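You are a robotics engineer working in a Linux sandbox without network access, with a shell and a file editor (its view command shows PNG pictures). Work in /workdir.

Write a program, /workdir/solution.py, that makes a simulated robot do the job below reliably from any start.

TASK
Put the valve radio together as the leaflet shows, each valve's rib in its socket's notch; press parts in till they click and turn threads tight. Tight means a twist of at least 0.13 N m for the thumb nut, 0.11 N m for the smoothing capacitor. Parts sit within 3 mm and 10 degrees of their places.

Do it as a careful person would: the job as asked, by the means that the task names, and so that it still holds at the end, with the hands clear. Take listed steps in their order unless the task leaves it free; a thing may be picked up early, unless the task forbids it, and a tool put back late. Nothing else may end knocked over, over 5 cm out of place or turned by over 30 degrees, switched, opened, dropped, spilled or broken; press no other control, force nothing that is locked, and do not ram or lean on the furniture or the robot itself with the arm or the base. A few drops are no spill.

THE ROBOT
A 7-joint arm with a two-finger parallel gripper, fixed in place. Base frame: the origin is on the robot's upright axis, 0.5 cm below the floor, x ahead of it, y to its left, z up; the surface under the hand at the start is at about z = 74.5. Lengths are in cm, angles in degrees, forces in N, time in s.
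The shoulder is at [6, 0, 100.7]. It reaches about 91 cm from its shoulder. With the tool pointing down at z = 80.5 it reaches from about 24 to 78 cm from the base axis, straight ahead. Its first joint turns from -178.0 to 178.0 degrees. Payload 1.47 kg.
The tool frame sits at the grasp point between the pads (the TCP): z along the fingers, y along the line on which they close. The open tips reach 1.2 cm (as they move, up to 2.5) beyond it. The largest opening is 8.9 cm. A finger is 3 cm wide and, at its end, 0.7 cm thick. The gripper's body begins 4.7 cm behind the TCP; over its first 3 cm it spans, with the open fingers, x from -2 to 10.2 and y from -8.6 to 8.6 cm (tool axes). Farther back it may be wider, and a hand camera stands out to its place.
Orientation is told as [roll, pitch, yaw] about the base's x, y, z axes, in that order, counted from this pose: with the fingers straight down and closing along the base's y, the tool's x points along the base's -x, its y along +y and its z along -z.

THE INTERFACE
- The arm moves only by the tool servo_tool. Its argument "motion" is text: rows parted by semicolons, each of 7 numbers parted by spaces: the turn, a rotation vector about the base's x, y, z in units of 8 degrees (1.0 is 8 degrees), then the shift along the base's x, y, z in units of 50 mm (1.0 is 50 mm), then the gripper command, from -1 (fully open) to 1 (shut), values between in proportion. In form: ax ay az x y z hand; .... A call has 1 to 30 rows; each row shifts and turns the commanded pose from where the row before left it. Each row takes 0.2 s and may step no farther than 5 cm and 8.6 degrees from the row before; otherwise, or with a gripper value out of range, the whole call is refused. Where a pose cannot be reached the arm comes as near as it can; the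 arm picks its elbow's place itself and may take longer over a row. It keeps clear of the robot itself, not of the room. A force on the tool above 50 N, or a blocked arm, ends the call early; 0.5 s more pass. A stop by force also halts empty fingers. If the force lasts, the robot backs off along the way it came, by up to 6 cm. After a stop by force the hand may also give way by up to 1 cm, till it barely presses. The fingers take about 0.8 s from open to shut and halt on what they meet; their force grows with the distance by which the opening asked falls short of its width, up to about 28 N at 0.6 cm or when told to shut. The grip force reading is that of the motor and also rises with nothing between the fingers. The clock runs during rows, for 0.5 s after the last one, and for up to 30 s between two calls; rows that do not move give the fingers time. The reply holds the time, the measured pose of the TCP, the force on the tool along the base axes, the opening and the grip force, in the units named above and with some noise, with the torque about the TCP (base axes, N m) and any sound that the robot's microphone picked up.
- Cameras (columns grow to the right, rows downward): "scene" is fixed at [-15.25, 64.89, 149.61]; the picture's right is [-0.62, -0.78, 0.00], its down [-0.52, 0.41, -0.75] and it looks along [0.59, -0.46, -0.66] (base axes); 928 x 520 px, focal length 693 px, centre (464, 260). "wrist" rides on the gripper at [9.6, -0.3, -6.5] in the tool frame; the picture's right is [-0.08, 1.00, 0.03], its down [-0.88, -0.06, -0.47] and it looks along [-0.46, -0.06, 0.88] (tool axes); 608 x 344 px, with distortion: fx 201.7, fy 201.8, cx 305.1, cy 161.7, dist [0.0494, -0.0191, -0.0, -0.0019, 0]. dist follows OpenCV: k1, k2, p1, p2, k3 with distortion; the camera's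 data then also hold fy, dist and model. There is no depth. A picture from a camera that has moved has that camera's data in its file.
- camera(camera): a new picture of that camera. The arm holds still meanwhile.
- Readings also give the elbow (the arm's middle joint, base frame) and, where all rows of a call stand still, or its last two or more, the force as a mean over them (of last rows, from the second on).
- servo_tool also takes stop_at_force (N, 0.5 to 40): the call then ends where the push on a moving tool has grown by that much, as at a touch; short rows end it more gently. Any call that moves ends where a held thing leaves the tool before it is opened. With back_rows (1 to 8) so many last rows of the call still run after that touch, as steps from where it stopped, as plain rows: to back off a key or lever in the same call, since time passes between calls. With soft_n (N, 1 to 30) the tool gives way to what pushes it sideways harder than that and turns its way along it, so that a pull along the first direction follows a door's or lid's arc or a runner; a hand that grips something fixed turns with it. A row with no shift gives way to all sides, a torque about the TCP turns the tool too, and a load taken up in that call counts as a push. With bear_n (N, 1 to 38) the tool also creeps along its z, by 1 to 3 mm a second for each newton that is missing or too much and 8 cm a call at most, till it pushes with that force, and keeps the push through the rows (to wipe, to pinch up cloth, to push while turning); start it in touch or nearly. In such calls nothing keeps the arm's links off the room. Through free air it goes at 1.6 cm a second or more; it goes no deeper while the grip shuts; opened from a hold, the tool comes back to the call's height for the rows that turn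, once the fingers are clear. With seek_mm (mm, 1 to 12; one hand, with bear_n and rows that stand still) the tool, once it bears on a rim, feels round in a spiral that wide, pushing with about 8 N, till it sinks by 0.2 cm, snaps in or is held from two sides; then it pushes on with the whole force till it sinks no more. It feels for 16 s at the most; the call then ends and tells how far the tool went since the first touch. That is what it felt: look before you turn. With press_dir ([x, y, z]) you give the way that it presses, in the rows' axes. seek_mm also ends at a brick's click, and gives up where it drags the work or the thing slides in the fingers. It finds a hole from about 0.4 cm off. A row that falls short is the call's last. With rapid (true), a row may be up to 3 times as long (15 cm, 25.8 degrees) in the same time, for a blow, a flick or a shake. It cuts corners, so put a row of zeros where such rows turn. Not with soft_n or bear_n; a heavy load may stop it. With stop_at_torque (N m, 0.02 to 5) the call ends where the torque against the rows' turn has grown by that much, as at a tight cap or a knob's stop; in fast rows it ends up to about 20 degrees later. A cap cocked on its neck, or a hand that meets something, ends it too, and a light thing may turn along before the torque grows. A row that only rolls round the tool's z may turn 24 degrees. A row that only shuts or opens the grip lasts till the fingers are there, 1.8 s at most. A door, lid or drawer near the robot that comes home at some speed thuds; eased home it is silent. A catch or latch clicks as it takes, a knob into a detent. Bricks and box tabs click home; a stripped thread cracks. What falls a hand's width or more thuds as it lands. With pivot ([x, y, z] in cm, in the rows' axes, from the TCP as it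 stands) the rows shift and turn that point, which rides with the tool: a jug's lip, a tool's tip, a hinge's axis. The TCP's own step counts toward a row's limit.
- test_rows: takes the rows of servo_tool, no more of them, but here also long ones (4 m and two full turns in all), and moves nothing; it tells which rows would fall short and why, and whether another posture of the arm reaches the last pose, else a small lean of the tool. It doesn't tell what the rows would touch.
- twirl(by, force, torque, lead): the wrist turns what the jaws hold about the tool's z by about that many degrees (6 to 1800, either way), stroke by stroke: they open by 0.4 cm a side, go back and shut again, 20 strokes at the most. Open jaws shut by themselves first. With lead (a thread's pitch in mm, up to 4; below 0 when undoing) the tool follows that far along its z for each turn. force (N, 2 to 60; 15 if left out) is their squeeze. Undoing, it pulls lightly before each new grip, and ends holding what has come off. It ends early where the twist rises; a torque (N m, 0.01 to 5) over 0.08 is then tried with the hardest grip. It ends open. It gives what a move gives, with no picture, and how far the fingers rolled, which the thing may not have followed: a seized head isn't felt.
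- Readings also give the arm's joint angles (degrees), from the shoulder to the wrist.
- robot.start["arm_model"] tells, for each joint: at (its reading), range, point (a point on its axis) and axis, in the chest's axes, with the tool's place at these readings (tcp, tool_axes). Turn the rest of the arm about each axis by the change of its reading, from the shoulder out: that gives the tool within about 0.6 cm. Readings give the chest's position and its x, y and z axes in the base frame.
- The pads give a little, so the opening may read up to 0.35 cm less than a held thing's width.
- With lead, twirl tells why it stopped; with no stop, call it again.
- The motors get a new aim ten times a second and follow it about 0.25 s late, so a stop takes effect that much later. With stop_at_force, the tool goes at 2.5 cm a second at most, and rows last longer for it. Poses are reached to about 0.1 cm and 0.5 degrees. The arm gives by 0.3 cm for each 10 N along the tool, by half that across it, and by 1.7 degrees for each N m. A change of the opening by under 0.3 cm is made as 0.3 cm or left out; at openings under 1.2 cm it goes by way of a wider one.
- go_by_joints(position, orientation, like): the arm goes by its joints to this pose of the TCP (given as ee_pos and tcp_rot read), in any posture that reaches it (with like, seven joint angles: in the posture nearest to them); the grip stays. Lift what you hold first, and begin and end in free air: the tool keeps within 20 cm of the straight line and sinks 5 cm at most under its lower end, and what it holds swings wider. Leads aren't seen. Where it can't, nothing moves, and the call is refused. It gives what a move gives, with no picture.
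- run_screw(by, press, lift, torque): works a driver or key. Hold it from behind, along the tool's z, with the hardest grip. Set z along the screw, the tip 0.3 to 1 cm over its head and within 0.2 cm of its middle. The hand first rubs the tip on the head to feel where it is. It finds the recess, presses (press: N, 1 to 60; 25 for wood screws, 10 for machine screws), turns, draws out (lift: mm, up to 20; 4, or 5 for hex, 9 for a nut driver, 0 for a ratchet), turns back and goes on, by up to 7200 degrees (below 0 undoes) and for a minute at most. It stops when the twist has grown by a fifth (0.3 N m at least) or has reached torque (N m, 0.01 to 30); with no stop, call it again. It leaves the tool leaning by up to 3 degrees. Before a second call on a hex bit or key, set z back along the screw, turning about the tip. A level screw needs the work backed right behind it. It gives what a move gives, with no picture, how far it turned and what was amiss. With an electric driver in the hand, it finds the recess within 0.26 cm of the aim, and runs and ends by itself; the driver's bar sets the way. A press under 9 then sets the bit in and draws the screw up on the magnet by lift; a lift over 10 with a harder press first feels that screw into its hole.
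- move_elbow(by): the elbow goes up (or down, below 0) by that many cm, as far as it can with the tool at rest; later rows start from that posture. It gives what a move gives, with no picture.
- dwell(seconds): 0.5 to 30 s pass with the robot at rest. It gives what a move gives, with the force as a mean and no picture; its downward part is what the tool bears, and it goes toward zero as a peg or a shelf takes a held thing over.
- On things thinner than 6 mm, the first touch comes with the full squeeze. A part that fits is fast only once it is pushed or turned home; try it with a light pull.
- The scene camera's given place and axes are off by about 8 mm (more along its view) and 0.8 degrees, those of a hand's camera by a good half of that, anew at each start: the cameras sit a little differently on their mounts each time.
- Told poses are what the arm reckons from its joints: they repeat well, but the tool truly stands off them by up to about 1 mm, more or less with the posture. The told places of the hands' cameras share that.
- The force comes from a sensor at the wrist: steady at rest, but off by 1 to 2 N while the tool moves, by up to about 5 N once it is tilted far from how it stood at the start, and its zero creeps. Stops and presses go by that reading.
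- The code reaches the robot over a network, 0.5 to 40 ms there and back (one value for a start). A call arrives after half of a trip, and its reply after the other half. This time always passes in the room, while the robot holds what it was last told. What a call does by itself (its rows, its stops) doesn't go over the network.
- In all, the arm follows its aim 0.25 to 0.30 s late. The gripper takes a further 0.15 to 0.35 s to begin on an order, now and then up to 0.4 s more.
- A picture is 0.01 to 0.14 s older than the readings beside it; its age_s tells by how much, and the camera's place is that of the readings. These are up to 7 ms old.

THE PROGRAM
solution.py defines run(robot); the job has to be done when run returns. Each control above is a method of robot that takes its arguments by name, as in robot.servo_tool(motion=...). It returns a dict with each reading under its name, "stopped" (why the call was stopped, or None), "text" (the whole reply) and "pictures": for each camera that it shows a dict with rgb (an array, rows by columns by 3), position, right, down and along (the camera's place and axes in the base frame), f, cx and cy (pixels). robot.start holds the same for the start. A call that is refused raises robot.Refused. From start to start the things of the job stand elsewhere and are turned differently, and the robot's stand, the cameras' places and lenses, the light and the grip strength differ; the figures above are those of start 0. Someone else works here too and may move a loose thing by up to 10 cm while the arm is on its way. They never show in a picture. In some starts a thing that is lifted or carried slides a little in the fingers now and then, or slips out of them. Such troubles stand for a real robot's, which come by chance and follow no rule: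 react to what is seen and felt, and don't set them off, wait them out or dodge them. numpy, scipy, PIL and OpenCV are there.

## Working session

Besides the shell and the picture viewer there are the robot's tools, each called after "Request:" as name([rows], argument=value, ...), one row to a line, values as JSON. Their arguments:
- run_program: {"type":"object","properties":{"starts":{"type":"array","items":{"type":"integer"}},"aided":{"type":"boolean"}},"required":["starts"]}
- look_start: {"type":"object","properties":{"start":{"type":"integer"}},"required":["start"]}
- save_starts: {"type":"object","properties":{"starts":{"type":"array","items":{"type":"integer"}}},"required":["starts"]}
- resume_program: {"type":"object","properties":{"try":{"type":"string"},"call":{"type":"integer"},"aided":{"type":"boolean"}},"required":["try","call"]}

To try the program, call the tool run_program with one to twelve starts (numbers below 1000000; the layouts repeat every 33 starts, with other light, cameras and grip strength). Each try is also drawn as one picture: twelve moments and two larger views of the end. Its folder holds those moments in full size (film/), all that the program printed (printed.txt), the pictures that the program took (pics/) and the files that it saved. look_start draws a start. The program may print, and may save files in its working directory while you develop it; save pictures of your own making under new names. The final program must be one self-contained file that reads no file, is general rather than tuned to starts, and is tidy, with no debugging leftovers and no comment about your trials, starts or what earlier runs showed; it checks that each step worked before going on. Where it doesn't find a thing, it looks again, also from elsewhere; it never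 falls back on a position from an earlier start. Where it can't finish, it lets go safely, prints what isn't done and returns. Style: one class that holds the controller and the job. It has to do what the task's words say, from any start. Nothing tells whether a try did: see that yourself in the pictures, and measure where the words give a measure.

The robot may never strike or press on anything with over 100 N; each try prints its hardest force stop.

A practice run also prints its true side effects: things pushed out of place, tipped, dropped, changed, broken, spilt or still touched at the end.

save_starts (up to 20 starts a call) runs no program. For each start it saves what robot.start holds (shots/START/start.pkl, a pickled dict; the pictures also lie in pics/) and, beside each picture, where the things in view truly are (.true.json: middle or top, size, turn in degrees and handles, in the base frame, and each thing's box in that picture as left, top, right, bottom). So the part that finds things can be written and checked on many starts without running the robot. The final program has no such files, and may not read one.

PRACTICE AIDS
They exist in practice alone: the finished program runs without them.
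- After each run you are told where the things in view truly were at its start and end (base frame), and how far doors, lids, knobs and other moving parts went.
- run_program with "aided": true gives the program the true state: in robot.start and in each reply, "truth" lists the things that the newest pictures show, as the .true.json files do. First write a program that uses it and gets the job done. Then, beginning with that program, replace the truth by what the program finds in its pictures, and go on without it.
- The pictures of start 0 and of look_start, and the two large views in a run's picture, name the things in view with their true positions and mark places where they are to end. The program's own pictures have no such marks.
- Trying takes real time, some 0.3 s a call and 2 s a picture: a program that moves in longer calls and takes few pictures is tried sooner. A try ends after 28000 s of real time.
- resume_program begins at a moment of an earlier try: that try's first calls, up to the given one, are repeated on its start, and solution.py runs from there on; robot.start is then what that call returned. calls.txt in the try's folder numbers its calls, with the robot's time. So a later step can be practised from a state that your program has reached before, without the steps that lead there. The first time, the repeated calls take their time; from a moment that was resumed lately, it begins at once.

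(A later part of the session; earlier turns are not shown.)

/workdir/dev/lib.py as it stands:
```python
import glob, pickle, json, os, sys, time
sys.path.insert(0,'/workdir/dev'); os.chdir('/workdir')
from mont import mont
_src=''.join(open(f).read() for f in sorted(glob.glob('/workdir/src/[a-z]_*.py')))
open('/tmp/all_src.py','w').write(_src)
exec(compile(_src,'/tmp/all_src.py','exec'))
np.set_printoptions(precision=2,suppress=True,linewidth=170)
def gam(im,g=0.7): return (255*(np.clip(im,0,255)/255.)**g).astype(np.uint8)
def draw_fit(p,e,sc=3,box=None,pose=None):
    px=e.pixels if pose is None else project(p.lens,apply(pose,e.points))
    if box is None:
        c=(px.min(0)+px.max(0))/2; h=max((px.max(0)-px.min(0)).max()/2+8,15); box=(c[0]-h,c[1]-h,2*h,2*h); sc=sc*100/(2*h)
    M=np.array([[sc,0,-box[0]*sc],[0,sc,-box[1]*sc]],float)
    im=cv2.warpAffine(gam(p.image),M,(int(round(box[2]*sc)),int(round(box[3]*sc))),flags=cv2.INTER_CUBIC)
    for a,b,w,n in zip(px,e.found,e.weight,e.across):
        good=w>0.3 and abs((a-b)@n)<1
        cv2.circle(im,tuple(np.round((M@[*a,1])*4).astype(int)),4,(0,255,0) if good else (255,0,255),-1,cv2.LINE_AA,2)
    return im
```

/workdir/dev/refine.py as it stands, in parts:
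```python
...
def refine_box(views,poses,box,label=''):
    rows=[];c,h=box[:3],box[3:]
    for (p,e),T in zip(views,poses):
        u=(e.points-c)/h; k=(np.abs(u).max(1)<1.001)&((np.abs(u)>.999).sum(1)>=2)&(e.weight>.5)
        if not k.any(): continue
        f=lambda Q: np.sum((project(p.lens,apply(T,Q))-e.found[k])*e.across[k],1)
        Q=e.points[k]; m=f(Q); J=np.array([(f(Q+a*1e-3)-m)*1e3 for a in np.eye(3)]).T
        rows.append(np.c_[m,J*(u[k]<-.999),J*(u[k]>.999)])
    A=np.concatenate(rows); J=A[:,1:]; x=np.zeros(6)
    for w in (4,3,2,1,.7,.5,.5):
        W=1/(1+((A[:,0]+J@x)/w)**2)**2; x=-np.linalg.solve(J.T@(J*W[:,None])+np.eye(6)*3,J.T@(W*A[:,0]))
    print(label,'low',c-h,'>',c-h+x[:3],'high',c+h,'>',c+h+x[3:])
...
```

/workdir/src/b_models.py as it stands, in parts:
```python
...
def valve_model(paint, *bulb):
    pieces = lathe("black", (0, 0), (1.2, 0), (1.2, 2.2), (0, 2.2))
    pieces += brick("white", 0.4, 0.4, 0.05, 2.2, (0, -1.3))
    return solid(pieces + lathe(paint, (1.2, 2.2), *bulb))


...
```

View /workdir/v/m.png

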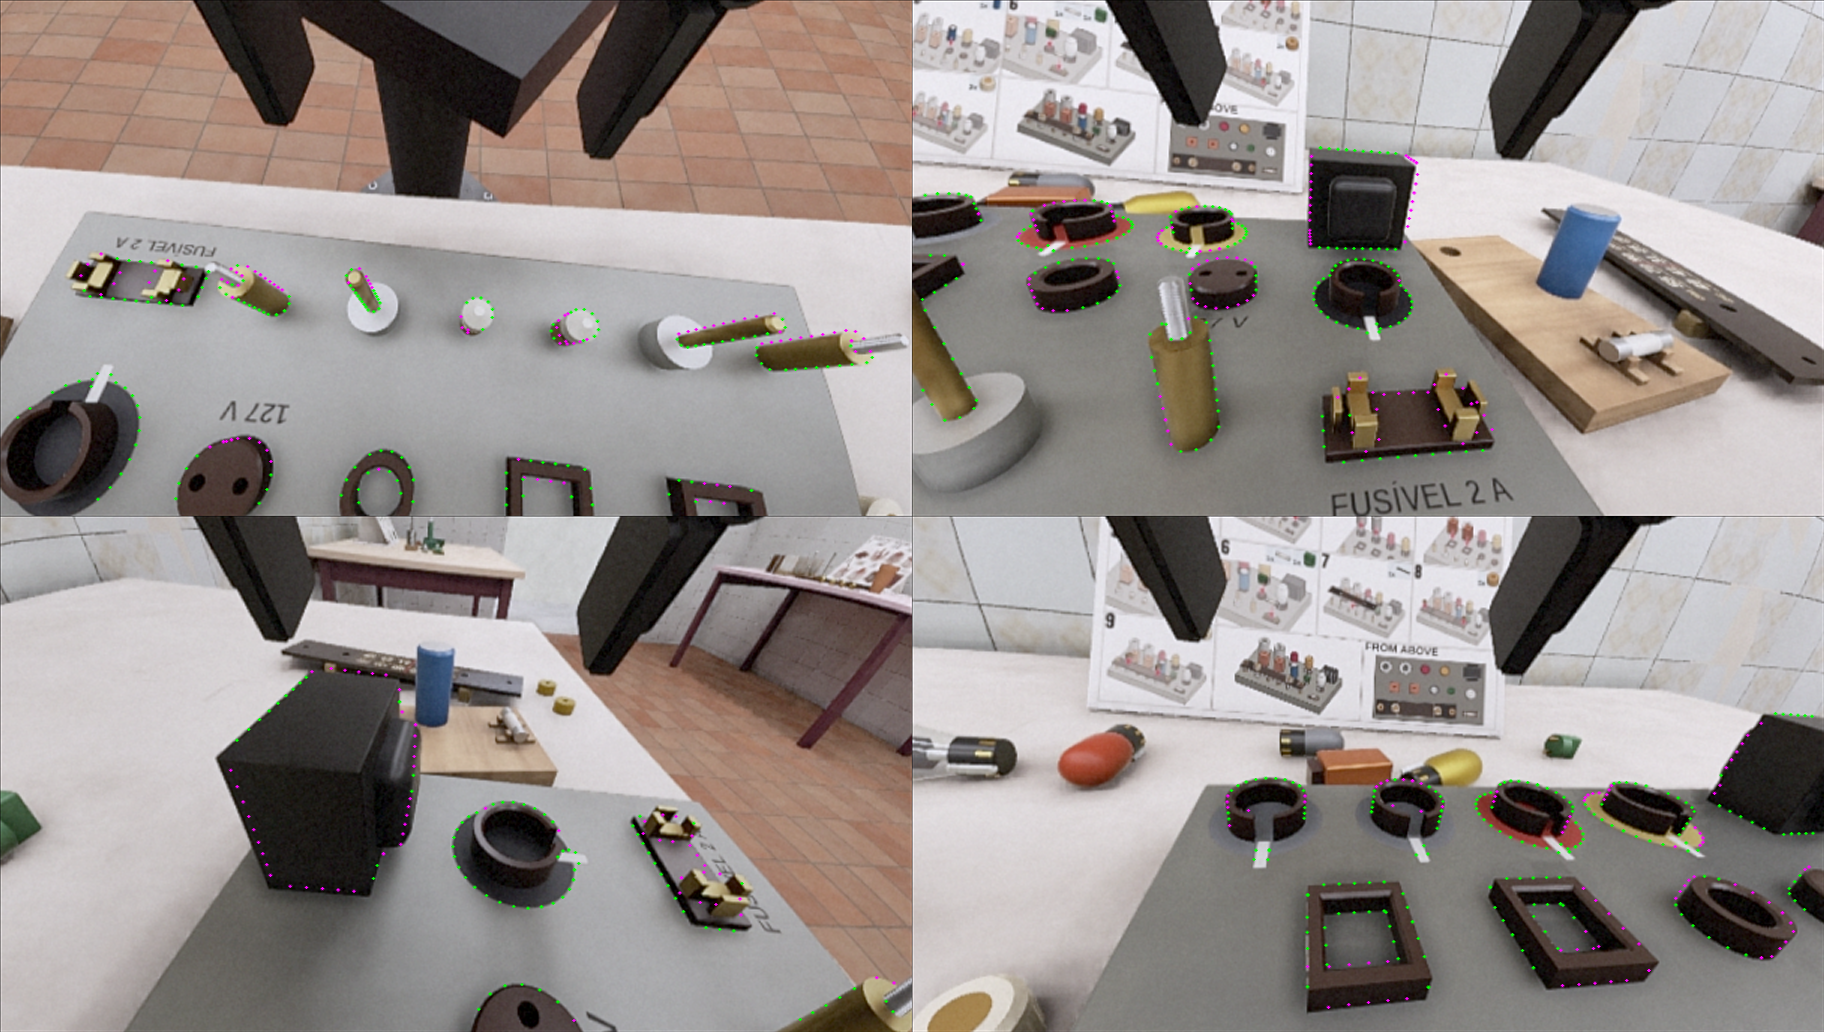

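```bash
cd /workdir; sed -i 's/brick("white", 0.4, 0.4, 0.05, 2.2, (0, -1.3))/brick("white", 0.4, 0.3, 0.05, 2.2, (0, -1.34))/' src/b_models.py; sed -i 's/^    A=np.concatenate(rows); J=A\[:,1:\]/    if not rows: return\n&/' dev/refine.py; rm v/m.png; python3 /tmp/t.py
```

```text
grey sup 0.50 base z 1.25 tilt 88.5 rib lean 107.0 [ 0.07 -0.08  0.05 -0.39  0.42 13.33]
    at [0. 0.] (0.95,5.45)>(0.74,5.58) (1.20,0.00)>(1.21,0.03) (1.20,2.20)>(1.19,2.16) (1.33,4.50)>(1.35,4.45) r1.20>1.21 r1.22>1.19 r1.33>1.30 res 0.61
    low [-0.2  -1.49  0.05] > [-0.2  -1.49  0.05] high [ 0.2  -1.19  2.2 ] > [ 0.2  -1.19  2.2 ]
red sup 0.54 base z 1.26 tilt 87.2 rib lean 99.0 [-0.07 -0.05  0.05  2.44  0.03 -8.52]
    at [0. 0.] (1.05,6.45)>(1.09,6.43) (1.20,0.00)>(1.17,-0.04) (1.20,2.20)>(1.23,2.19) r1.20>1.22 r1.21>1.23 r1.50>1.48 res 0.59
    low [-0.2  -1.49  0.05] > [-0.2  -1.49  0.05] high [ 0.2  -1.19  2.2 ] > [ 0.22 -1.2   2.2 ]
gold sup 0.60 base z 1.47 tilt 87.7 rib lean 45.0 [ 0.03 -0.11  0.08 -0.89  1.08 15.08]
    at [0. 0.] (1.15,7.25)>(1.29,7.15) (1.20,0.00)>(1.19,0.13) (1.20,2.20)>(1.16,2.17) (1.65,3.30)>(1.60,3.27) r1.20>1.20 r1.21>1.23 r1.50>1.60 r1.65>1.63 res 0.52
    low [-0.2  -1.49  0.05] > [-0.2  -1.61 -0.02] high [ 0.2  -1.19  2.2 ] > [ 0.24 -1.22  2.14]
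clear sup 0.74 base z 1.24 tilt 81.3 rib lean 149.0 [-0.04  0.08  0.18 -1.7  -0.54  0.01]
    at [0. 0.] (1.20,0.00)>(1.17,-0.00) (1.20,2.20)>(1.19,2.19) r1.20>1.21 res 0.43
can sup 0.37 base z 1.39 tilt 90.1 rib lean 90.0 [ 0.01  0.08 -0.09 -0.09  0.11 -0.19]
    low [-1. -1.  0.] > [-1.12 -0.95 -0.02] high [1.  1.  0.8] > [0.97 1.02 0.82]
    low [-1.5 -1.5  0.8] > [-1.54 -1.43  0.83] high [1.5 1.5 6. ] > [1.36 1.5  5.96]
plug sup 0.50 base z 1.48 tilt 94.9 rib lean 91.0 [ 0.01  0.13  0.05 -0.98 -0.07  0.78]
    at [0. 0.] (1.30,1.00)>(1.29,1.00) (1.30,1.90)>(1.30,1.91) r0.79>0.69 r0.88>0.89 r1.25>1.25 r1.30>1.29 res 0.61
    low [-1.1 -0.6  1.9] > [-1.18 -0.58  1.9 ] high [1.1 0.6 3.5] > [1.03 0.53 3.35]
fuse sup 0.69 base z 2.51 tilt 88.7 rib lean 90.0 [ 0.02 -0.06 -0.24 -0.81 -1.33  0.03]
    at [0. 0.] (0.48,-1.00)>(0.44,-1.04) (0.48,1.00)>(0.47,1.00) (0.50,-1.00)>(0.55,-1.02) (0.50,1.00)>(0.34,1.05)  res 0.32
capacitor sup 0.74 base z 0.69 tilt 0.0 rib lean 90.0 [-0.02 -0.01 -0.   -0.   -0.   -0.  ]
    at [0. 0.] (1.20,6.72)>(1.17,6.71) (1.40,0.90)>(1.39,0.86) (1.40,6.50)>(1.40,6.49) r1.40>1.39 res 0.26
nut sup 0.36 base z 0.01 tilt 0.0 rib lean 90.0 [-0.05 -0.04  0.01 -0.    0.   -0.  ]
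    at [0. 0.] (0.24,1.21)>(0.21,1.20) (0.91,0.00)>(0.98,0.04) (0.91,1.20)>(0.97,1.20) r0.91>0.99 res 1.22
knob sup 0.83 base z 0.01 tilt 0.0 rib lean 90.0 [-0.01  0.02  0.    0.   -0.    0.  ]
    at [0. 0.] (0.68,1.91)>(0.70,1.91)  res 0.28
shield sup 0.42 base z -0.0 tilt 0.0 rib lean 90.0 [ 0.03 -0.03  0.    0.   -0.   -0.  ]
    at [0. 0.] (0.85,6.61)>(0.88,6.63)  res 0.46
```

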